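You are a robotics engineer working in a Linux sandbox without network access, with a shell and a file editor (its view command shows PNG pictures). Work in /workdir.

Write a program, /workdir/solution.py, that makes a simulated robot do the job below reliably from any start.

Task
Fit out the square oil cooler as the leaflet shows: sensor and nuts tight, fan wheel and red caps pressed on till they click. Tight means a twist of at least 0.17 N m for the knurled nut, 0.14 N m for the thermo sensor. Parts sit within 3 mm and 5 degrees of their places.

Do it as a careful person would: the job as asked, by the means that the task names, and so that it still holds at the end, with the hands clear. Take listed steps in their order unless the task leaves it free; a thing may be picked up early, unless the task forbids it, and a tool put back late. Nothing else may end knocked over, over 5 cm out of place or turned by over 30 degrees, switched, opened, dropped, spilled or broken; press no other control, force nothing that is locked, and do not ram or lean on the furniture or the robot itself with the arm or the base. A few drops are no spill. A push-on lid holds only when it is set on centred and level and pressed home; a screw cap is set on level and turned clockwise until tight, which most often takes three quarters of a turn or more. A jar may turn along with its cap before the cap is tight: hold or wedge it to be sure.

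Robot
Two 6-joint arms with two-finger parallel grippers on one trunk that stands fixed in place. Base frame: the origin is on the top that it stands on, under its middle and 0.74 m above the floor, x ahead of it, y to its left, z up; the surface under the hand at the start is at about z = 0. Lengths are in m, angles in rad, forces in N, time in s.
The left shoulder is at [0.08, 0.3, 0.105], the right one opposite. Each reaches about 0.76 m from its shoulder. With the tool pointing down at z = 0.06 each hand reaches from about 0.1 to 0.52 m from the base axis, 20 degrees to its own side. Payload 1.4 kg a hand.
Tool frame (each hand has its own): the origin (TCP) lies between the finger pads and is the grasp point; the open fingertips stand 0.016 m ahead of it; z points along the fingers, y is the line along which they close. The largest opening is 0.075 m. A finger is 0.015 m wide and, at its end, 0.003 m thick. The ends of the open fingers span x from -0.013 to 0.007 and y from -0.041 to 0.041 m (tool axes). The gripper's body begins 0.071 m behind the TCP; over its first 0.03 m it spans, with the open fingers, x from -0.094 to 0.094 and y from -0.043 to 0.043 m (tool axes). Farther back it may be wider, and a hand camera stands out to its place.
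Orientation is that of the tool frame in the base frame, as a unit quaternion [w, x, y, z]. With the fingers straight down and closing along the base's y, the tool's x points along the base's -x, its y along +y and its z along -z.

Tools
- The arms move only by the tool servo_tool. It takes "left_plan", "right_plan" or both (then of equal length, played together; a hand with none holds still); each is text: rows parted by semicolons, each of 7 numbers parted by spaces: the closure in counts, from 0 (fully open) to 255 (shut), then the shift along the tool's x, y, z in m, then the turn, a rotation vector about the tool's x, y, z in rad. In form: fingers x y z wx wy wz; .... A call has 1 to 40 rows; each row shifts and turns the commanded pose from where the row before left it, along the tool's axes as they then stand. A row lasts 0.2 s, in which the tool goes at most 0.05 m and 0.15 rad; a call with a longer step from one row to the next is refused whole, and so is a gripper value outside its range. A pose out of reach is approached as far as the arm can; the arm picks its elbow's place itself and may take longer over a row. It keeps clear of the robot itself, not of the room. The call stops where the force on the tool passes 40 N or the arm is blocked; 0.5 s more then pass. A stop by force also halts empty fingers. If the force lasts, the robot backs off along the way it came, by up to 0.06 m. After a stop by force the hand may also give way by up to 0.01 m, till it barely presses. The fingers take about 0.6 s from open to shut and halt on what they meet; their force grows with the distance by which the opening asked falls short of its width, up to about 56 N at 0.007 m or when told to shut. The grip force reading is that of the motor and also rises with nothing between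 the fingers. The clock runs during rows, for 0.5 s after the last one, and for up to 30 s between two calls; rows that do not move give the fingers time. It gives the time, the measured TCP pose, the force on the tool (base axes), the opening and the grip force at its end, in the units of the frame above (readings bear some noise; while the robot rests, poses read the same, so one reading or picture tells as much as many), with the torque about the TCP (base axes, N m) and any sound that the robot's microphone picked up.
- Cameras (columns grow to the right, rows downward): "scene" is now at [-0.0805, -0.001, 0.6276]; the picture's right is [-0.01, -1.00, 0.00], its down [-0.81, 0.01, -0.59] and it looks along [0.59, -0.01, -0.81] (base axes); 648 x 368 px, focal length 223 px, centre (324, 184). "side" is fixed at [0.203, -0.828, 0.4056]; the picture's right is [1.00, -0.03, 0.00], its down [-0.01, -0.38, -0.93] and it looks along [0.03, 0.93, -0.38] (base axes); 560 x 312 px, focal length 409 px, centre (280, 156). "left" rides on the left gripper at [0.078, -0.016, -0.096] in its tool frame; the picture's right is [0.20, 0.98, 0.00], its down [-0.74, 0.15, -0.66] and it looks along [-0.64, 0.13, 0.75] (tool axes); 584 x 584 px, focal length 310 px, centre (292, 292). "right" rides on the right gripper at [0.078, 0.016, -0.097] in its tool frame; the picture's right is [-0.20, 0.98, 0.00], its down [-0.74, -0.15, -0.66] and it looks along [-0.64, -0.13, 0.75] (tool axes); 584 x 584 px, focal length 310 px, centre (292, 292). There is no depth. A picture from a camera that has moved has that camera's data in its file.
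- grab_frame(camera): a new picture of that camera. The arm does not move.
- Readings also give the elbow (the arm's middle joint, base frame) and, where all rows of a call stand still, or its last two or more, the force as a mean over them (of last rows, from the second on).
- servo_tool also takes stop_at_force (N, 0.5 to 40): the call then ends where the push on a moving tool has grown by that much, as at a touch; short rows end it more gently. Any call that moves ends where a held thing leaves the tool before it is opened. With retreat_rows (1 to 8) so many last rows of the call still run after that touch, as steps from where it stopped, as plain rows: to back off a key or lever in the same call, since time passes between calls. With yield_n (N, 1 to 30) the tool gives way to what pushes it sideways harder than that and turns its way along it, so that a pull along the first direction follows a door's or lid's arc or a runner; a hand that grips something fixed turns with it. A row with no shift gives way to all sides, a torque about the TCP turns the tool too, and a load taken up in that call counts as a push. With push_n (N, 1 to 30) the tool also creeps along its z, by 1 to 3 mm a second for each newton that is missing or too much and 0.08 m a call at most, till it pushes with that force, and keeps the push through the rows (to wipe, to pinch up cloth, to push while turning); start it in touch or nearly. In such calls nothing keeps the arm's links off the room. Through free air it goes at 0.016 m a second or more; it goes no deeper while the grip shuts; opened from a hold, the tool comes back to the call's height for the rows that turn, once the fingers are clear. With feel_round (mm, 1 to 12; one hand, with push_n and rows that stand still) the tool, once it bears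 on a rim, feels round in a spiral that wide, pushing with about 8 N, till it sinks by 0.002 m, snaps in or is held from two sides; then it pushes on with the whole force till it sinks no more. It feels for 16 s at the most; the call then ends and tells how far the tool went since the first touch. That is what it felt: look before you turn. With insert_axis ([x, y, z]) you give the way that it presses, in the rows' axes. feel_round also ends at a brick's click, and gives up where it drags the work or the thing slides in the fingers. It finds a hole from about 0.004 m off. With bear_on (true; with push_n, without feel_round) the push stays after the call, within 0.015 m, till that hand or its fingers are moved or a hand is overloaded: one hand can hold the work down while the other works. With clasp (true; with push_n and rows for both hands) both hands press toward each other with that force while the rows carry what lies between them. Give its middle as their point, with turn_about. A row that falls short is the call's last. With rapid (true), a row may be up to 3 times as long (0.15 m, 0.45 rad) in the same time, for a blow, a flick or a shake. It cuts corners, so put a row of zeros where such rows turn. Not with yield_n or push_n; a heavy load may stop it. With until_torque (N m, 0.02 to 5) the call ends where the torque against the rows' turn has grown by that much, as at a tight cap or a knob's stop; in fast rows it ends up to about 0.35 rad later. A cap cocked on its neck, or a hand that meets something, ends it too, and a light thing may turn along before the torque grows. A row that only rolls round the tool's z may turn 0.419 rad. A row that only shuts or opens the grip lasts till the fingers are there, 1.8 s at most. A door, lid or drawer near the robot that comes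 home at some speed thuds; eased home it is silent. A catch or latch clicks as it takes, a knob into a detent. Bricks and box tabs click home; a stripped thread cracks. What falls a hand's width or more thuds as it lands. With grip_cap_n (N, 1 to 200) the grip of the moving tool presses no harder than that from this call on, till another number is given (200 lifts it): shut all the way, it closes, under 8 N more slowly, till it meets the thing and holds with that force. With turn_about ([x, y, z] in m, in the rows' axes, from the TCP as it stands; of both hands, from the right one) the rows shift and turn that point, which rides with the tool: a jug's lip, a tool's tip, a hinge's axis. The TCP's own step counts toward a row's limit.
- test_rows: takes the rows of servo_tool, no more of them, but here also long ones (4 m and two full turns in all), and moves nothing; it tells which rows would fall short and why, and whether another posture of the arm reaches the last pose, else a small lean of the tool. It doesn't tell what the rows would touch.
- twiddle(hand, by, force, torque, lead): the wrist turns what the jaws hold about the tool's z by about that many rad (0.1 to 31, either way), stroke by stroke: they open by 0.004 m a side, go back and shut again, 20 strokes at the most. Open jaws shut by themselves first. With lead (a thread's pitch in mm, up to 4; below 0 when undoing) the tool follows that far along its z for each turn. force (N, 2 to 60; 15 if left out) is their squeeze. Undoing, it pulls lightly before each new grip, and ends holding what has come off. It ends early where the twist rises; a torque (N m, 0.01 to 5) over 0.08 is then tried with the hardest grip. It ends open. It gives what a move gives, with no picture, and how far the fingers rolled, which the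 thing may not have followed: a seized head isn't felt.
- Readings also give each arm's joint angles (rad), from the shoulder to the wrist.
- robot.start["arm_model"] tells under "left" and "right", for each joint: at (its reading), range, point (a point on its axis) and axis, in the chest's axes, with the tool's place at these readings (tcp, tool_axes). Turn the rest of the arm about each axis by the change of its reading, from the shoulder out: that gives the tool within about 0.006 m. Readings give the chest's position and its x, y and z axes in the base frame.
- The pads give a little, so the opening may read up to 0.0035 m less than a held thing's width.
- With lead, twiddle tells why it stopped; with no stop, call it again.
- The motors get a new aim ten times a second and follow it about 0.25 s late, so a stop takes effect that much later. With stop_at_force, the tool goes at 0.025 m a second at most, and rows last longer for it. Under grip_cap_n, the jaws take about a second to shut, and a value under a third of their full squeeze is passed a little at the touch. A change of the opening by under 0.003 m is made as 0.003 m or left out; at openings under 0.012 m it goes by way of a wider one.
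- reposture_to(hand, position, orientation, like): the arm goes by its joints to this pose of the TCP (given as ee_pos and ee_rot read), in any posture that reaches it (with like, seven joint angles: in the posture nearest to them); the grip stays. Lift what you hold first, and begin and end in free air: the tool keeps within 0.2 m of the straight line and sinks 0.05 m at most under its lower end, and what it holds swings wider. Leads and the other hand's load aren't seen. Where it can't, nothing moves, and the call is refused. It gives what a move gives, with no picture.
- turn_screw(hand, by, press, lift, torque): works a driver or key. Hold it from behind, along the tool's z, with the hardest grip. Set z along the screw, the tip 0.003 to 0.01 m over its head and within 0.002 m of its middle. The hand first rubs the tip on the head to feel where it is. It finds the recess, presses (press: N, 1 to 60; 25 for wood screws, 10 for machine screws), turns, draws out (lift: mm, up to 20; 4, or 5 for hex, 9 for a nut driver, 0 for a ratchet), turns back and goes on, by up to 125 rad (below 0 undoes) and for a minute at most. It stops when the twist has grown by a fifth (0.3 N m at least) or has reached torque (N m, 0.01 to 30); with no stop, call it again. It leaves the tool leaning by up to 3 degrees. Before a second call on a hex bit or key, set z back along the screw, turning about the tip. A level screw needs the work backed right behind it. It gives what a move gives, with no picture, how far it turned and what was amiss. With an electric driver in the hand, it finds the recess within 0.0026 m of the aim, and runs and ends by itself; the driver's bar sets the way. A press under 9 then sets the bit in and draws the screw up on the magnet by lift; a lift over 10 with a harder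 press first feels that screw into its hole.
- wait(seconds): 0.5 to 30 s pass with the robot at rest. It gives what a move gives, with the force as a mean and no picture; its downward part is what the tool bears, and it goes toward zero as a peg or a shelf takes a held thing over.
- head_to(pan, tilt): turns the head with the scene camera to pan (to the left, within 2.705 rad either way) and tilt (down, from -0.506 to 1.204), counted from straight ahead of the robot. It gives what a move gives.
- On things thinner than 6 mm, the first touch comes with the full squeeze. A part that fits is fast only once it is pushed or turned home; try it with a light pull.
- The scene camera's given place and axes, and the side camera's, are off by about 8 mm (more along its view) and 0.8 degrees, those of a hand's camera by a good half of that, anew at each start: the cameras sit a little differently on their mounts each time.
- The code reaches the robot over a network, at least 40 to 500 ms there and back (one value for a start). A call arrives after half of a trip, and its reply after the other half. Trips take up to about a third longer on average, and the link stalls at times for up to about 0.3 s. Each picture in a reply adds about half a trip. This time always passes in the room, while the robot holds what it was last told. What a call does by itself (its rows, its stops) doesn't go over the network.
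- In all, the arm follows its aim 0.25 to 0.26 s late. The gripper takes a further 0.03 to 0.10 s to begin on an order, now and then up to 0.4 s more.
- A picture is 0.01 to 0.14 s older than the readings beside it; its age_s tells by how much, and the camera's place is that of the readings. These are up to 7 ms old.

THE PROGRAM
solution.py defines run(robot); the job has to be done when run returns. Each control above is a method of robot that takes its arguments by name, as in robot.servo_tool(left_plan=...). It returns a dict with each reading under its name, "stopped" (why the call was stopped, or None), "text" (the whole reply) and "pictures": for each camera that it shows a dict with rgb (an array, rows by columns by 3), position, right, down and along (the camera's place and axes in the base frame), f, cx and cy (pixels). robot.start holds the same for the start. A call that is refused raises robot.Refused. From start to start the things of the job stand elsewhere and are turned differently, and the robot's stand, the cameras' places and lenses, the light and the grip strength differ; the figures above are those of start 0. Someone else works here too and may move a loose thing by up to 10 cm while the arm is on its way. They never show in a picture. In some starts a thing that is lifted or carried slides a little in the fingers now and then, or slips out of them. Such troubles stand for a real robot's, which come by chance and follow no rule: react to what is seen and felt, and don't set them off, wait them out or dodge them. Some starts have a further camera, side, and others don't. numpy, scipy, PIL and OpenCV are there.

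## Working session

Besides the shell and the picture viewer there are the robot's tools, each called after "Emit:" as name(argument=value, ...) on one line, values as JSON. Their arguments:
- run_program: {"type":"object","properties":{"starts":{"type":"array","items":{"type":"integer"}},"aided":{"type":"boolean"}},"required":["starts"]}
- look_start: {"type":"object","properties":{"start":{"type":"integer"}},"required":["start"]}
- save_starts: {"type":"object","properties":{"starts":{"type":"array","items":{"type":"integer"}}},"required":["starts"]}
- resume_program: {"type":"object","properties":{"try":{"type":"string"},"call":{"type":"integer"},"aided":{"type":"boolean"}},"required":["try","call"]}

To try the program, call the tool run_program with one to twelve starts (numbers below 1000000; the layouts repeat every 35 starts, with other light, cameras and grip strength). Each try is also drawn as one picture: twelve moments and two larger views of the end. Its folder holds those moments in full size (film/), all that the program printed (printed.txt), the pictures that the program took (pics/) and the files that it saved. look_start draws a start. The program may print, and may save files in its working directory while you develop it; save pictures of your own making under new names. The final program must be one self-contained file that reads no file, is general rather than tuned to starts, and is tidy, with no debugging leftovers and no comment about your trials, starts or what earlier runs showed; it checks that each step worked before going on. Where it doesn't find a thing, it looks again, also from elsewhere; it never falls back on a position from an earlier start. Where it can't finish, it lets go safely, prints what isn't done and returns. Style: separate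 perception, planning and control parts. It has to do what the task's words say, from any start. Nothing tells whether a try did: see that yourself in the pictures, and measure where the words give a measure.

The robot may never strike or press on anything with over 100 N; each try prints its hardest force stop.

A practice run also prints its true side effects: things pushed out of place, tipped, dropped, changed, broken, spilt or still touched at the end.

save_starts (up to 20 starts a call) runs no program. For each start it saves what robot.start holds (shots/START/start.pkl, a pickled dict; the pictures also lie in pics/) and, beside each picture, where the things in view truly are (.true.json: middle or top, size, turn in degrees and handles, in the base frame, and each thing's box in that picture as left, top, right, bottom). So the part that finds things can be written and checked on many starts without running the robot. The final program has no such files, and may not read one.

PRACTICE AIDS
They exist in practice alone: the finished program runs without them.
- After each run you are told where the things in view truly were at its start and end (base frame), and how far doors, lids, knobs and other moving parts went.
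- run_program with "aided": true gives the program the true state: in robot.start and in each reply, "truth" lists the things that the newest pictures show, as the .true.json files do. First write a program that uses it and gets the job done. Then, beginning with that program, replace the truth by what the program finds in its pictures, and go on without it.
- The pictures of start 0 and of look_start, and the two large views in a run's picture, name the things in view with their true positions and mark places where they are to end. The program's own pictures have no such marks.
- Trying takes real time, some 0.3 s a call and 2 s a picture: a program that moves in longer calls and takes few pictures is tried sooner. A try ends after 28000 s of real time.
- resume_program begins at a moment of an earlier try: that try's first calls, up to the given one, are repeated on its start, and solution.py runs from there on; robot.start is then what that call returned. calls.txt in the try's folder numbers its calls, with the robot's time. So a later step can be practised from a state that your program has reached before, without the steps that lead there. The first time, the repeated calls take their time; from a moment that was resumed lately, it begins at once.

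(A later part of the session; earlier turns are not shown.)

```bash
cd /workdir && ls && wc -l src/*.py
```

```text
__pycache__
all.py
ba0.pkl
ba0.py
col0.py
dev.py
dev2.py
dev3.py
dims1.pkl
dims1.py
dims2.pkl
dims2.py
dims3.pkl
dims3.py
dims4.py
dims5.py
ed.py
exp.py
fake.py
fing0.py
fing1.py
grip0.py
kfit.py
kfit2.py
kfit3.py
kfit4.py
kin.py
lay.py
leaf.json
lg.sh
lib.py
mont.py
p1.py
pics
plot.py
plotlay.py
room0.py
room1.py
room2.py
runs
shots
solution.py
src
start0
t1.py
v
  129 src/a_geometry.py
   49 src/a_kinematics.py
  134 src/b_solids.py
  182 src/c_models.py
   25 src/c_robot.py
  207 src/d_tracker.py
  182 src/e_belief.py
  127 src/f_scene.py
  155 src/g_finder.py
   87 src/h_space.py
  254 src/i_grasps.py
  110 src/j_control.py
  318 src/k_job.py
 1959 total
```

```bash
cd /workdir && cat src/a_geometry.py src/a_kinematics.py src/b_solids.py
```

```text
"""Fits out the square oil cooler: sensor, caps, spacers, shroud, motor, wheel, guard, nuts.

Perception fits outlines of the known parts to the pictures and learns from them how far the
arms and cameras are from their readings. Planning picks grasps and ways that the joints allow.
Control moves the arms, and the job checks every step before it goes on.
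"""
import itertools
from dataclasses import dataclass, field, replace

import cv2
import numpy as np
from scipy.linalg import block_diag
from scipy.sparse.csgraph import dijkstra
from scipy.spatial import ConvexHull
from scipy.spatial.transform import Rotation

MM = 1e-3
DEG = np.pi / 180
UP = np.array([0.0, 0.0, 1.0])


# ======================================================================================
# Geometry: poses are 4 x 4 matrices, a twist is a shift followed by a rotation vector
# ======================================================================================

def mm(*values):
    return np.array(values, float) * MM


def norm(v):
    return np.linalg.norm(v, axis=-1)


def unit(v):
    return v / np.maximum(norm(v), 1e-12)[..., None]


def wrap(angle, period=2 * np.pi):
    return (angle + period / 2) % period - period / 2


def skew(v):
    return np.array([[0, -v[2], v[1]], [v[2], 0, -v[0]], [-v[1], v[0], 0]], float)


def rotation(vector):
    angle = float(np.sqrt(np.dot(vector, vector)))
    if angle < 1e-12:
        return np.eye(3)
    k = skew(vector) / angle
    return np.eye(3) + np.sin(angle) * k + (1 - np.cos(angle)) * k @ k


def rotation_vector(matrix):
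    return Rotation.from_matrix(matrix[:3, :3]).as_rotvec()


def turn_between(a, b):
    """The shortest rotation vector that takes the direction a to b."""
    axis = np.cross(a, b)
    return unit(axis) * np.arctan2(norm(axis), np.dot(a, b))


def pose(position=(0, 0, 0), matrix=None):
    out = np.eye(4)
    out[:3, 3] = position
    if matrix is not None:
        out[:3, :3] = matrix
    return out


def upright(x=0.0, y=0.0, z=0.0, yaw=0.0):
    return pose((x, y, z), rotation(UP * yaw))


def turned(axis, angles):
    """Poses turned about the x, y or z axis (0, 1, 2), one for each angle."""
    a, b = (axis + 1) % 3, (axis + 2) % 3
    out = np.tile(np.eye(4), np.shape(angles) + (1, 1))
    out[..., a, a] = out[..., b, b] = np.cos(angles)
    out[..., b, a], out[..., a, b] = np.sin(angles), -np.sin(angles)
    return out


def inverse(frame):
    out = frame.copy()
    out[..., :3, :3] = np.swapaxes(frame[..., :3, :3], -1, -2)
    out[..., :3, 3:] = -out[..., :3, :3] @ frame[..., :3, 3:]
    return out


def apply(frame, points):
    return np.asarray(points) @ frame[:3, :3].T + frame[:3, 3]


def from_twist(twist):
    return pose(twist[:3], rotation(twist[3:]))


def to_twist(frame):
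    return np.r_[frame[:3, 3], rotation_vector(frame)]


def adjoint(frame):
    """Takes a small twist given in a frame to the frame's parent."""
    r = frame[:3, :3]
    return np.block([[r, skew(frame[:3, 3]) @ r], [np.zeros((3, 3)), r]])


def shifted(frame, shift):
    return pose(shift) @ frame


def raised(frame, height):
    return shifted(frame, UP * height)


def yaw_of(frame):
    return np.arctan2(frame[1, 0] - frame[0, 1], frame[0, 0] + frame[1, 1])


def tilt_of(frame):
    return np.arccos(np.clip(frame[2, 2], -1, 1))


def spread(*sigmas):
    return np.diag(np.square(sigmas))


# ======================================================================================
# Kinematics: angles are swing, shoulder, elbow, wrist pitch, wrist yaw and roll, all zero
# with the upper arm upright and the hand stretched ahead. Arrays of postures are allowed.
# ======================================================================================

BASES = {"left": mm(60, 300, 105), "right": mm(60, -300, 105)}
LINKS = mm((20, 0, 0), (0, 0, 264), (245, 0, 60), (74, 0, 0), (0, 0, 0), (166.3, 0, -44))
AXES = (2, 1, 1, 1, 2, 0)
LOWEST = np.array([-2.5, -1.536, -1.25, -1.536, -1.536, -2.059])
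HIGHEST = np.array([2.5, 2.059, 1.483, 1.536, 1.536, 2.059])
FINGERS_AHEAD = turned(1, np.pi / 2)
FINGERS_DOWN = turned(1, np.pi)


def link_frames(side, angles, faults=(np.eye(4),) * 7):
    """The frames of the six links, each at its joint, and that of the tool."""
    frames, frame = [], pose(BASES[side])
    for index, (axis, link) in enumerate(zip(AXES, LINKS)):
        frames.append(frame @ faults[index] @ turned(axis, angles[..., index]))
        frame = frames[-1] @ pose(link)
    return frames + [frame @ faults[6] @ FINGERS_AHEAD]


def tool_pose(side, angles):
    return link_frames(side, angles)[-1]


def joint_angles(side, tool):
    """The posture for a pose of the tool; not a number where the arm is too short."""
    out, upper, fore, wrist = LINKS[:4, 0] + 1j * LINKS[:4, 2]
    hand = tool @ inverse(pose(LINKS[5]) @ FINGERS_AHEAD)
    place = hand[..., :3, 3] - BASES[side]
    swing = np.arctan2(place[..., 1], place[..., 0])
    hand = turned(2, -swing) @ hand
    dip = wrap(np.arctan2(-hand[..., 2, 0], hand[..., 0, 0]) - np.pi / 2) + np.pi / 2
    span = norm(place[..., :2]) + 1j * place[..., 2] - out - wrist * np.exp(-1j * dip)
    with np.errstate(invalid="ignore"):
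        bend = np.arccos((abs(upper) ** 2 + abs(span) ** 2 - abs(fore) ** 2) / (2 * abs(upper * span)))
        shoulder = np.pi / 2 - np.angle(span) - bend
        slant = -np.angle((span - upper * np.exp(-1j * shoulder)) / fore)
    return np.stack([swing, shoulder, slant - shoulder, dip - slant, np.arcsin(hand[..., 1, 0].clip(-1, 1)),
                     np.arctan2(-hand[..., 1, 2], hand[..., 1, 1])], -1)


def joint_room(angles):
    """How far the posture is from the nearest end stop."""
    return np.nan_to_num(np.minimum(angles - LOWEST, HIGHEST - angles).min(-1), nan=-1.0)


# ======================================================================================
# Perception: solids, their outlines, and what they hide
# ======================================================================================
# An outline is a list of strokes (points, tangents, shade). The inside of a stroke lies to
# its left; shade is +1 where the inside is the brighter side, -1 the darker, 0 either.

def straight_stroke(a, b, shade, gap):
    count = max(2, int(norm(b - a) / gap + 0.37))
    along = (np.arange(count) + 0.5) / count
    return a + along[:, None] * (b - a), np.tile(unit(b - a), (count, 1)), shade


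def round_stroke(centre, radius, shade, gap):
    count = max(20, int(2 * np.pi * radius / gap))
    angle = np.arange(count) * 2 * np.pi / count
    c, s = np.cos(angle), np.sin(angle)
    return centre + radius * np.c_[c, s, 0 * c], np.c_[-s, c, 0 * c], shade


@dataclass
class Line:
    a: np.ndarray
    b: np.ndarray
    shade: int = 0
    gap: float = 4 * MM

    def strokes(self, eye):
        return [straight_stroke(self.a, self.b, self.shade, self.gap)]

    def hides(self, points, eye):
        return False


@dataclass
class Rod:
    a: np.ndarray
    b: np.ndarray
    radius: float
    shade: int = 0
    gap: float = 4 * MM

    def strokes(self, eye):
        axis = unit(self.b - self.a)
        out = eye - self.a - axis * np.dot(eye - self.a, axis)
        lean = min(1.0, self.radius / max(norm(out), 1e-9))
        front = unit(out) * self.radius * lean
        side = np.cross(axis, unit(out)) * self.radius * np.sqrt(1 - lean ** 2)
        if lean == 1.0:
            return []
        return [straight_stroke(self.a + front + side, self.b + front + side, self.shade, self.gap),
                straight_stroke(self.b + front - side, self.a + front - side, self.shade, self.gap)]

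    def hides(self, points, eye):
        return False


@dataclass
class Tube:
    """An upright cylinder. Its edges: t top, s sides, f foot, h bore's top, i bore's foot."""
    x: float
    y: float
    radius: float
    low: float
    high: float
    bore: float = 0.0
    edges: dict = field(default_factory=dict)
    gap: float = 2 * MM

    def strokes(self, eye):
        foot, top = np.array([self.x, self.y, self.low]), np.array([self.x, self.y, self.high])
        rings = {"t": (top, self.radius), "f": (foot, self.radius),
                 "h": (top, self.bore), "i": (foot, self.bore)}
        out = []
        for name, shade in self.edges.items():
            if name == "s":
                out += Rod(foot, top, self.radius, shade, self.gap).strokes(eye)
            else:
                out.append(round_stroke(*rings[name], shade, self.gap))
        return out

    def hides(self, points, eye):
        slack = 0.1 * MM
        ray = eye - points
        rise = np.where(np.abs(ray[:, 2]) < 1e-9, 1e-9, ray[:, 2])
        ends = (np.array([[self.low + slack], [self.high - slack]]) - points[:, 2]) / rise
        first, last = np.maximum(ends.min(0), 0), np.minimum(ends.max(0), 1)
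        start, way = points[:, :2] - (self.x, self.y), ray[:, :2]
        nearest = np.clip(-(start * way).sum(1) / ((way * way).sum(1) + 1e-12), first, last)
        near, enter, leave = (norm(start + way * t[:, None]) for t in (nearest, first, last))
        return ((first < last) & (near < self.radius - slack)
                & (np.maximum(enter, leave) > self.bore + slack))


class Block:
    """A convex body that only hides things."""

    def __init__(self, corners):
        self.corners = np.asarray(corners, float)
        self.faces = np.unique(ConvexHull(self.corners).equations.round(7), axis=0)

    def strokes(self, eye):
        return []

    def hides(self, points, eye):
        height = points @ self.faces[:, :3].T + self.faces[:, 3] + 0.1 * MM
        slope = (eye - points) @ self.faces[:, :3].T
        slope[np.abs(slope) < 1e-12] = 1e-12
        crossing = -height / slope
        first = np.where(slope < 0, crossing, 0).max(1).clip(0)
        return first < np.where(slope > 0, crossing, 1).min(1).clip(max=1)


@dataclass
class Balls:
    centres: np.ndarray
    radii: np.ndarray

    def hides(self, points, eye):
        ahead = unit(points - eye) @ (self.centres - eye).T
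        reached = np.clip(ahead, 0, norm(points - eye)[:, None])
        return (norm(self.centres - eye) ** 2 - reached * (2 * ahead - reached) < self.radii ** 2).any(1)


def hidden(bodies, points, eye):
    """Which points the bodies, pairs of (solids, pose), hide from the eye."""
    out = np.zeros(len(points), bool)
    for solids, frame in bodies:
        back = inverse(frame)
        local, local_eye = apply(back, points), apply(back, eye)
        for solid in solids:
            out |= solid.hides(local, local_eye)
    return out
```

```bash
cd /workdir && cat src/c_models.py src/c_robot.py src/d_tracker.py
```

```text
# ======================================================================================
# Perception: models of the things (sizes in mm, origins in the middle of their feet)
# ======================================================================================

def tube(radius, low, high, bore=0.0, at=(0, 0), gap=2.0, **edges):
    return Tube(*mm(*at, radius, low, high, bore), edges, gap * MM)


def chain(points, shade=0, gap=4.0, closed=False):
    points = mm(*points, *points[:closed])
    return [Line(a, b, shade, gap * MM) for a, b in zip(points, points[1:])]


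def box_corners(x, y, z):
    return mm(*itertools.product(x, y, z))


CORNERS = [(72, 72), (-72, 72), (-72, -72), (72, -72)]
PORTS = [(114, -40), (-114, -40)]
SENSOR_BOSS = (114, 40)


def cooler_solids():
    out = [Rod(mm(-84, y, 43.7), mm(84, y, 43.7), 1.5 * MM, 1, 7 * MM) for y in np.linspace(-60, 60, 10)]
    out += [tube(2.85, 45, 136, at=corner, gap=3, s=0) for corner in CORNERS]
    for port in PORTS:
        out += [tube(8.75, 51.7, 64, 6.15, port, t=0, h=-1, s=0), tube(15, 46, 51.7, 0, port, t=0, f=0)]
    out.append(tube(12.7, 46, 55.4, 7.25, SENSOR_BOSS, t=0, h=-1, f=0))
    for side in (1, -1):
        out += chain([(side * 136.7, -80, 44.8), (side * 136.7, 80, 44.8)])
        out += chain([(86, side * 84.4, 44.9), (-86, side * 84.4, 44.9)])
        out += chain([(side * 87.8, -side * 60, 45.5), (side * 87.8, side * 60, 45.5)], -1, 2)
        for end in (1, -1):
            out += chain([(end * 94, side * 83.6, 44.8), (end * 132, side * 83.6, 44.8)])
    label = [(-129.2, 9.8, 46), (-98.9, 9.8, 46), (-98.9, 60.1, 46), (-129.2, 60.1, 46)]
    return out + chain(label, 0, 3, True) + [Block(box_corners((-136, 136), (-83, 83), (0, 41)))]


def shroud_solids():
    out = [tube(69.9, 0, 60, 66.9, gap=4, t=0, h=0, f=-1, i=1, s=-1),
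           tube(27.85, 0, 14, 25.3, t=0, h=0, f=-1), tube(25.3, 0, 5)]
    for corner in CORNERS:
        spoke = upright(yaw=np.arctan2(corner[1], corner[0]))
        out += [tube(8.74, 0.6, 59.7, 3.61, corner, t=0, h=-1, s=-1, f=-1),
                Block(apply(spoke, box_corners((69, 93), (-2, 2), (0, 60)))),
                Rod(*apply(spoke, mm((30, 0, 3.2), (64, 0, 3.2))), 4.3 * MM, -1, 3 * MM)]
    return out


def guard_solids():
    out = [tube(18.6, 0, 17, t=0, s=-1, f=-1)]
    out += [tube(ring + 0.55, 3.15, 3.15, ring - 0.85, gap=5, t=0, h=0) for ring in (29, 39, 49, 59, 69)]
    for corner in CORNERS:
        spoke = upright(yaw=np.arctan2(corner[1], corner[0]))
        out += [tube(7.4, 0.3, 4.1, 3.8, corner, t=0, h=0, f=0),
                Rod(*apply(spoke, mm((20, 0, 2.85), (94, 0, 2.85))), 1.0 * MM)]
    return out


def wheel_solids():
    out = [tube(20.9, 12.3, 23.6, t=0, s=0, f=0), tube(20.9, 0, 12.3)]
    blade = np.array([(17.1, -9.6, 3.3), (58.6, -19.5, 3.3), (63.3, -0.6, 8.7), (59, 18.6, 14.1), (18.9, 1.9, 14.1)])
    for turn in turned(2, np.arange(7) * 2 * np.pi / 7):
        corners = apply(turn, blade)
        out += chain(corners) + [Block(mm(*corners, *(corners - UP)))]
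    return out


def motor_solids():
    return [tube(24, 0.8, 25.8, t=0, s=0, f=0), tube(24, 14.9, 21.4, t=1, f=-1), tube(3.95, 26, 39.3, s=0, t=0)]


def sensor_solids():
    foot, top = ([apply(turn, (0, 13.5, z)) for turn in turned(2, np.arange(6) * np.pi / 3)] for z in (8, 20.1))
    out = chain(foot, 0, 2, True) + chain(top, 0, 2, True) + [Block(mm(*foot, *top))]
    out += [line for edge in zip(foot, top) for line in chain(edge, 0, 2)]
    return out + [tube(8.85, 20.1, 27.6, t=0, s=-1, f=-1), tube(6.8, 0.6, 8, s=0, f=0)]


def finger_outline(width):
    edge = np.array([(5.4, 24.2, -50), (5.6, 16.5, -32), (5.6, 8.5, -13), (5.5, 6.1, 0), (4.9, 3.8, 16),
                     (4.9, 0.8, 16), (-6.3, 0.8, 15), (-18.1, 0.8, 2), (-30.6, 1.6, -12), (-52.4, 3.05, -36)])
    edge[:, 1] += width / 2 / MM
    return chain(edge, -1, 2.5) + chain(edge[::-1] * (1, -1, 1), -1, 2.5)


def gripper_blocks(width):
    """What the gripper hides from its own camera."""
    sections = ((17, -7, 5), (-13, -33, 10), (-62, -82, 32))
    rings = [box_corners((back, 7), (0, thick), (z,)) + (0, width / 2, 0) for z, back, thick in sections]
    fingers = [Block(np.vstack(pair) * (1, side, 1)) for pair in zip(rings, rings[1:]) for side in (1, -1)]
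    return fingers + [Block(box_corners((-90, 0), (-50, 50), (-120, -62)))]


@dataclass
class Bulk:
    """The room that a thing takes up: an upright box whose upright edges are rounded."""
    middle: np.ndarray
    half: np.ndarray
    rounding: float

    def distance(self, points):
        """Measured level; under zero within its rounding."""
        return norm(np.maximum(np.abs(points - self.middle) - self.half, 0)[..., :2]) - self.rounding


def post(radius, high, at=(0, 0)):
    return Bulk(mm(*at, high / 2), mm(0, 0, high / 2), radius * MM)


def crate(x, y, z):
    ends = mm(x, y, z)
    return Bulk(ends.mean(1), np.ptp(ends, axis=1) / 2, 0.0)


def wreath(count, radius, z, size):
    """Balls (x, y, z, radius) in a ring."""
    angles = (np.arange(count) + 0.5) * 2 * np.pi / count
    return [(radius * np.cos(angle), radius * np.sin(angle), z, size) for angle in angles]


@dataclass(eq=False)
class Kind:
    name: str
    count: int
    radius: float
    height: float
    folds: int              # how often it looks the same in one turn; 0 where it is round
    solids: list
    bulks: list = None      # it as an obstacle
    balls: list = None      # it as a load
    roughness: float = 0.15  # by how much its outline may be wrong

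    def __post_init__(self):
        size = min(self.radius, self.height / 2)
        self.bulks = self.bulks or [post(self.radius, self.height)]
        self.balls = mm(*(self.balls or wreath(4, self.radius - size, size, size)))
        self.radius, self.height, self.roughness = mm(self.radius, self.height, self.roughness)


COOLER = Kind("oil cooler", 1, 150, 138, 1, cooler_solids(),
              [crate((-138, 138), (-86, 86), (0, 46)), post(12.7, 55.4, SENSOR_BOSS)]
              + [post(3, 138, corner) for corner in CORNERS] + [post(9, 64, port) for port in PORTS])
SHROUD = Kind("fan shroud", 1, 110, 60, 4, shroud_solids(),
              [post(9, 60, corner) for corner in CORNERS] + [post(28, 14)]
              + [post(4, 60, at[:2]) for at in wreath(32, 68.5, 0, 0) + wreath(4, 82, 0, 0)],
              wreath(12, 55, 15, 15) + wreath(4, 102, 9, 9) + wreath(4, 102, 51, 9) + wreath(4, 20, 15, 15))
GUARD = Kind("fan guard", 1, 109, 17, 4, guard_solids(),
             [post(18.6, 17), post(70, 4)] + [post(8, 4, corner) for corner in CORNERS],
             wreath(20, 62, 5, 5) + wreath(12, 38, 5, 5) + wreath(4, 102, 7, 7) + wreath(4, 82, 5, 5))
WHEEL = Kind("fan wheel", 1, 62.5, 24, 7, wheel_solids(), [post(21, 24), post(63, 14)],
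             wreath(16, 55, 7, 7) + wreath(8, 30, 7, 7))
MOTOR = Kind("fan motor", 1, 24, 40, 0, motor_solids(), [post(24, 26), post(4, 40)])
SENSOR = Kind("thermo sensor", 1, 13.3, 35, 6, sensor_solids())
CAP = Kind("port cap", 2, 13, 16, 0, [tube(12.9, 0.3, 15.5, t=0, s=0, f=0)])
SPACER = Kind("rubber spacer", 4, 10, 12, 0, [tube(9.95, 0.5, 11.5, 3.45, t=0, h=0, s=-1, f=-1)])
NUT = Kind("knurled nut", 4, 12, 16, 0, [tube(12.1, 5.6, 15.7, 3.05, t=0, h=-1, s=0, f=0), tube(7, 0, 5.6)])
PARTS = [COOLER, SHROUD, GUARD, WHEEL, MOTOR, SENSOR, CAP, NUT, SPACER]

# What stands about. The bench's origin lies on its left edge, under a shelf; a leaflet's in
# the middle of its lower edge. The right end of the bench is taken up by another job.
BENCH_TOP = crate((-62, 731), (-1030, 0), (0, 0))
OTHER_JOB = (150, 500), (-1400, -1045), (0, 130)
BENCH = Kind("bench", 1, 1500, 0, 1,
             chain([(-62, -1200, 0), (-62, 0, 0), (731, 0, 0), (731, -250, 0)], -1, 15)
             + chain([(600, 45, 205), (97, 45, 205), (97, 295, 205)], 0, 15)
             + chain([(600, 45, 187), (97, 45, 187)], 0, 15) + [Block(box_corners(*OTHER_JOB))],
             [crate((85, 740), (35, 600), (0, 600)), crate((735, 800), (-2000, 600), (0, 900)), crate(*OTHER_JOB)],
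             roughness=6)
LEAFLET = Kind("leaflet", 2, 260, 265, 1,
               chain([(0, 210, 3), (0, -210, 3), (148, -210, 265), (148, 210, 265)], 1, 15, True)
               + [Block(mm(*[(x, y, z) for y in (-210, 210) for x, z in ((0, 0), (149, 264), (190, 0))]))],
               [crate((0.55 * z - 18, 190), (-216, 216), (0, z)) for z in np.linspace(26.5, 265, 10)], roughness=2)
TRAY = Kind("scrap tray", 1, 82, 26, 2,
            chain([(60, 53, 25), (-60, 53, 25), (-60, -53, 25), (60, -53, 25)], 0, 8, True)
            + [Block(box_corners((-59, 59), (-52, 52), (0, 24)))], [crate((-63, 63), (-56, 56), (0, 27))], roughness=3)
INSULATOR = Kind("burnt insulator", 1, 14, 32, 0,
                 [tube(14, 0.3, 10, t=0, s=-1, f=-1), tube(10.3, 10, 31.7, 7.6, t=0, h=-1, s=-1)], roughness=1)
CLUTTER = [TRAY, INSULATOR]
KINDS = sorted([BENCH, LEAFLET] + CLUTTER + PARTS, key=lambda kind: -kind.radius)


ROBOT_STANDS = [post(52, 130), crate((-60, 25), (-25, 25), (0, 350)), crate((-150, 0), (-60, 60), (350, 700))]
ROBOT_STANDS += [bulk for y in (300, -300)
                 for bulk in (post(52, 145, (65, y)), crate((22, 98), (y - 102, y + 102), (0, 20)))]


def robot_balls(side, frames, width, load=()):
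    """Centres and radii of balls that cover an arm and its load; the first four cover the upper arm."""
    finger = mm((-1, 2, 12.5, 3.5), (-2, 2.5, 5, 5), (-10, 2, 4, 4), (-1, 3.5, -5, 5.5), (-12, 3, -7, 6),
                (-22, 2, -8, 4), (-1, 6, -18, 7), (-16, 5, -21, 8), (-32, 4, -23, 7), (-3, 9, -32, 9),
                (-24, 8, -38, 11), (-45, 6, -38, 8), (-7, 13, -48, 13), (-35, 12, -54, 13), (-62, 8, -51, 10),
                (-76, 7, -56, 8), (-89, 6, -58, 7))
    finger[:, 1] += width / 2
    stalk = -17 if side == "left" else 17
    body = mm(*[(x, y, -83, 12) for x in (-10, -33, -57, -80) for y in (-31, -10, 10, 31)],
              *[(x, stalk * (x + 15) / 100, -110, 8) for x in (0, 20, 40, 60)],
              (85, stalk, -104, 16), (-44, 0, -118, 33), (-44, 0, -150, 33), (-44, 0, -180, 34))
    shapes = {1: mm(*[(0, 0, z, 46) for z in (80, 140, 200, 264)]),
              2: mm((5, 0, 55, 58), *[(x, 0, 60, 42) for x in (65, 110, 155, 200, 245)]),
              3: mm((35, 0, 15, 40), (74, 0, 65, 36)),
              6: np.vstack([finger, finger * (1, -1, 1, 1), body, np.reshape(load, (-1, 4))])}
    centres = [balls[:, :3] @ np.swapaxes(frames[link][..., :3, :3], -1, -2) + frames[link][..., None, :3, 3]
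               for link, balls in shapes.items()]
    return np.concatenate(centres, -2), np.concatenate([balls[:, 3] for balls in shapes.values()])


# ======================================================================================
# Perception: fitting an outline to the edges of a picture
# ======================================================================================

class Picture:
    def __init__(self, data):
        self.rgb = np.ascontiguousarray(data["rgb"], np.uint8)
        self.size = np.array(self.rgb.shape[1::-1])
        self.focal = float(data["f"])
        self.centre = np.array([data["cx"], data["cy"]]) - 0.5
        axes = np.array([data["right"], data["down"], data["along"]]).T
        self.read_pose = pose(data["position"], Rotation.from_matrix(axes).as_matrix())
        self.smooth = cv2.GaussianBlur(self.rgb.astype(np.float32), (0, 0), 0.7)

    def project(self, points):
        return self.focal * points[..., :2] / np.maximum(points[..., 2:], 1e-3) + self.centre

    def rays(self, pixels):
        flat = (np.asarray(pixels) - self.centre) / self.focal
        return np.concatenate([flat, np.ones(flat.shape[:-1] + (1,))], -1)

    def contains(self, pixels, margin=3):
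        return ((pixels >= margin) & (pixels <= self.size - 1 - margin)).all(-1)

    def sample(self, pixels):
        return cv2.remap(self.smooth, pixels.astype(np.float32), None, cv2.INTER_LINEAR,
                         borderMode=cv2.BORDER_REPLICATE)


def contrast(inner, outer):
    """Of steps in colour: the rise in grey, the size, and how much they count (0 to 1)."""
    third = np.full(3, 1 / 3, np.float32)
    step = inner - outer
    rise = step @ third
    power = np.maximum(2 * (step * step) @ third - rise * rise, 0)
    floor = 3.0 + 0.03 * ((inner + outer) @ third)
    return rise, np.sqrt(power), power / (power + floor * floor)


class Outline:
    """The visible outline of solids at a pose in the camera's frame."""

    def __init__(self, picture, solids, frame, covers=()):
        self.picture = picture
        eye = inverse(frame)[:3, 3]
        strokes = [stroke for solid in solids for stroke in solid.strokes(eye)]
        local = np.vstack([s[0] for s in strokes])
        points = apply(frame, local)
        pixels = picture.project(points)
        facing = ~hidden([(solids, np.eye(4))], local, eye)
        self.shown = facing & (points[:, 2] > 0.02) & picture.contains(pixels)
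        self.shown[self.shown] = ~hidden(covers, points[self.shown], np.zeros(3))
        self.share = self.shown.sum() / max(facing.sum(), 1)
        counts = [len(s[0]) for s in strokes]
        self.shade = np.repeat([s[2] for s in strokes], counts)[self.shown]
        self.stroke = np.repeat(np.arange(len(strokes)), counts)[self.shown]
        self.local, points, self.pixels = local[self.shown], points[self.shown], pixels[self.shown]
        lens = np.zeros((len(points), 2, 3))
        lens[:, 0, 0] = lens[:, 1, 1] = 1
        lens[:, :, 2] = -points[:, :2] / points[:, 2:]
        lens = lens @ frame[:3, :3] * (picture.focal / points[:, 2])[:, None, None]
        tangents = np.vstack([s[1] for s in strokes])[self.shown]
        self.along = unit(np.einsum("nij,nj->ni", lens, tangents))
        self.inward = np.c_[self.along[:, 1], -self.along[:, 0]]
        self.flow = np.concatenate([lens, np.cross(self.local[:, None], lens)], 2)
        self.slope = np.einsum("ni,nij->nj", self.inward, self.flow)

    def __len__(self):
        return len(self.pixels)

    def edges(self, reach):
        """Offsets (pixels, inward) and weights of the edges that cross each normal."""
        offsets = np.arange(-reach - 2, reach + 3)
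        across = self.pixels[:, None] + offsets[:, None] * self.inward[:, None]
        profile = np.mean([self.picture.sample(across + t * self.along[:, None])
                           for t in (-1.3, 0, 1.3)], 0)
        rise, size, weight = contrast(profile[:, 2:], profile[:, :-2])
        size = np.where(self.shade[:, None] * rise < 0, 0, size)
        before, middle, after = size[:, :-2], size[:, 1:-1], size[:, 2:]
        peak = (middle > before) & (middle >= after)
        fine = 0.5 * (after - before) / np.maximum(2 * middle - before - after, 1e-6)
        strongest = cv2.dilate(size.astype(np.float32), np.ones((1, 7), np.uint8))[:, 1:-1]
        weight = peak * weight[:, 1:-1] * np.minimum(1, 2 * middle / (strongest + 1e-6)) ** 2
        return offsets[2:-2] + fine.clip(-0.5, 0.5), weight


@dataclass
class Fit:
    frame: np.ndarray
    support: float = 0.0      # the share of the visible outline that lies on edges
    share: float = 0.0        # the share of the outline that is in view
    surprise: float = 0.0     # the distance from the guess, in standard deviations
    information: np.ndarray = field(default_factory=lambda: np.zeros((6, 6)))
    pull: np.ndarray = field(default_factory=lambda: np.zeros(6))

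    @property
    def merit(self):
        return self.support - 0.002 * self.surprise ** 2


def settle_outline(picture, solids, guess, covariance, covers, twist, widths):
    """Draws the outline onto the nearest edges, heeding ever nearer ones."""
    stiffness = np.linalg.inv(covariance)
    for width in widths:
        outline = Outline(picture, solids, guess @ from_twist(twist), covers)
        if len(outline) < 8:
            return Fit(guess)
        offsets, weights = outline.edges(int(2.5 * width + 2))
        origin = twist
        for _ in range(3):
            miss = offsets - (outline.slope @ (twist - origin))[:, None]
            belief = weights * np.exp(-0.5 * (miss / width) ** 2)
            total = belief.sum(1)
            wanted = (belief * offsets).sum(1) / (total + 1e-9) + outline.slope @ origin
            trust = total / (total + 0.25)
            crowd = np.bincount(outline.stroke, trust)[outline.stroke]
            weighted = outline.slope.T * trust / (0.3 * width ** 2 * (1 + crowd / 8))
            information, pull = weighted @ outline.slope, weighted @ wanted
            twist = np.linalg.solve(information + stiffness, pull)
    return Fit(guess @ from_twist(twist), float(belief.max(1).mean()), outline.share,
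               float(np.sqrt(twist @ stiffness @ twist)), information, pull)


class EdgeChart:
    """Says for many poses at once how well an outline would lie on the edges of a picture."""
    WAYS = 8

    def __init__(self, outline, guess, reach):
        picture = self.picture = outline.picture
        self.guess = guess
        self.corner = np.maximum(outline.pixels.min(0) - reach, 0).astype(int)
        far = (outline.pixels.max(0) + reach).astype(int)
        patch = picture.smooth[self.corner[1]:far[1], self.corner[0]:far[0]]
        pick = np.unique(np.linspace(0, len(outline) - 1, 170).astype(int))
        self.points = outline.local[pick].T.astype(np.float32)
        angle = np.arctan2(outline.inward[pick, 1], outline.inward[pick, 0])
        turns, way = np.divmod(np.round(angle * self.WAYS / np.pi).astype(int), self.WAYS)
        shade = outline.shade[pick] * np.where(turns % 2, -1, 1)
        layers, self.layer = np.unique(np.c_[way, shade], axis=0, return_inverse=True)
        dx, dy = (cv2.Sobel(patch, -1, i, 1 - i, scale=0.125) for i in (1, 0))
        steepest = contrast(dx, -dx)[1] ** 2 + contrast(dy, -dy)[1] ** 2 + 1e-6
        self.layers = []
        for way, group in itertools.groupby(layers, lambda layer: layer[0]):
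            angle = way * np.pi / self.WAYS
            half = dx * np.float32(np.cos(angle)) + dy * np.float32(np.sin(angle))
            rise, size, weight = contrast(patch + half, patch - half)
            weight = 255 * weight * np.minimum(size * size / steepest, 1) ** 4
            self.layers += [np.where(shade * rise < 0, 0, weight).astype(np.uint8) for _, shade in group]

    def scores(self, twists, slack):
        box = np.ones((2 * int(slack / 2) + 1,) * 2, np.uint8)
        chart = np.array([cv2.GaussianBlur(cv2.dilate(layer, box), (0, 0), 0.6 * slack)
                          for layer in self.layers])
        chart = np.pad(chart, ((0, 0), (1, 1), (1, 1)), constant_values=50)
        scores = []
        for batch in np.array_split(twists, len(twists) // 1000 + 1):
            turns = (self.guess[:3, :3] @ Rotation.from_rotvec(batch[:, 3:]).as_matrix()).astype(np.float32)
            points = (turns.reshape(-1, 3) @ self.points).reshape(len(batch), 3, -1)
            points += apply(self.guess, batch[:, :3]).astype(np.float32)[..., None]
            zoom = self.picture.focal / np.maximum(points[:, 2], 1e-3)
            column, row = ((points[:, i] * zoom + float(self.picture.centre[i] - self.corner[i] + 1.5))
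                           .clip(0, chart.shape[2 - i] - 1).astype(np.int32) for i in (0, 1))
            cell = (self.layer.astype(np.int32) * chart.shape[1] + row) * chart.shape[2] + column
            scores.append(chart.ravel()[cell].mean(1))
        return np.concatenate(scores)


def likely_twists(outline, guess, covariance):
    """A few twists off the guess that lay the outline near edges, by a narrowing random search."""
    root = np.linalg.cholesky(covariance)
    _, doubts, ways = np.linalg.svd(outline.flow.reshape(-1, 6) @ root / np.sqrt(len(outline)),
                                    full_matrices=False)
    if doubts[0] < 1.2:
        return []
    basis = ways @ root.T
    chart = EdgeChart(outline, guess, 4 * doubts[0] + 6)
    chance = np.random.default_rng(0)
    count = int(np.clip(25 * np.prod(1 + doubts / 2.5), 300, 60000))
    matters = doubts > 0.5
    crowd = chance.normal(0, 1.3, (count, 6)) * matters
    for slack, keep, stir in ((4, 300, 1.5), (3, 150, 1.1), (2, 80, 0.8), (2, 40, 0.5), (1, 40, 0)):
        merit = chart.scores(crowd @ basis, slack) - 0.3 * (crowd ** 2).sum(1)
        crowd = crowd[np.argsort(-merit)[:min(keep, count // 12)]]
        if stir:
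            young = np.repeat(crowd, 20, 0)
            young += chance.normal(0, 1, young.shape) * np.minimum(stir / (doubts + 1e-9), 0.5) * matters
            crowd = np.vstack([crowd, young])
    distinct = []
    for member in crowd:
        if all(norm((member - other) * doubts) > 3 for other in distinct):
            distinct.append(member)
    return [member @ basis for member in distinct[:3]]


def fit_outline(picture, solids, guess, covariance, covers=()):
    """The pose near the guess (camera frame; covariance of a twist in the guess's frame)."""
    covariance = covariance + 1e-12 * np.eye(6)
    outline = Outline(picture, solids, guess, covers)
    if len(outline) < 8:
        return Fit(guess)
    fits = [settle_outline(picture, solids, guess, covariance, covers, twist, (2.0, 1.4, 1.0))
            for twist in [np.zeros(6)] + likely_twists(outline, guess, covariance)]
    best = max(fits, key=lambda fit: fit.merit)
    return settle_outline(picture, solids, guess, covariance, covers,
                          to_twist(inverse(guess) @ best.frame), (1.5, 1.0, 0.8))
```

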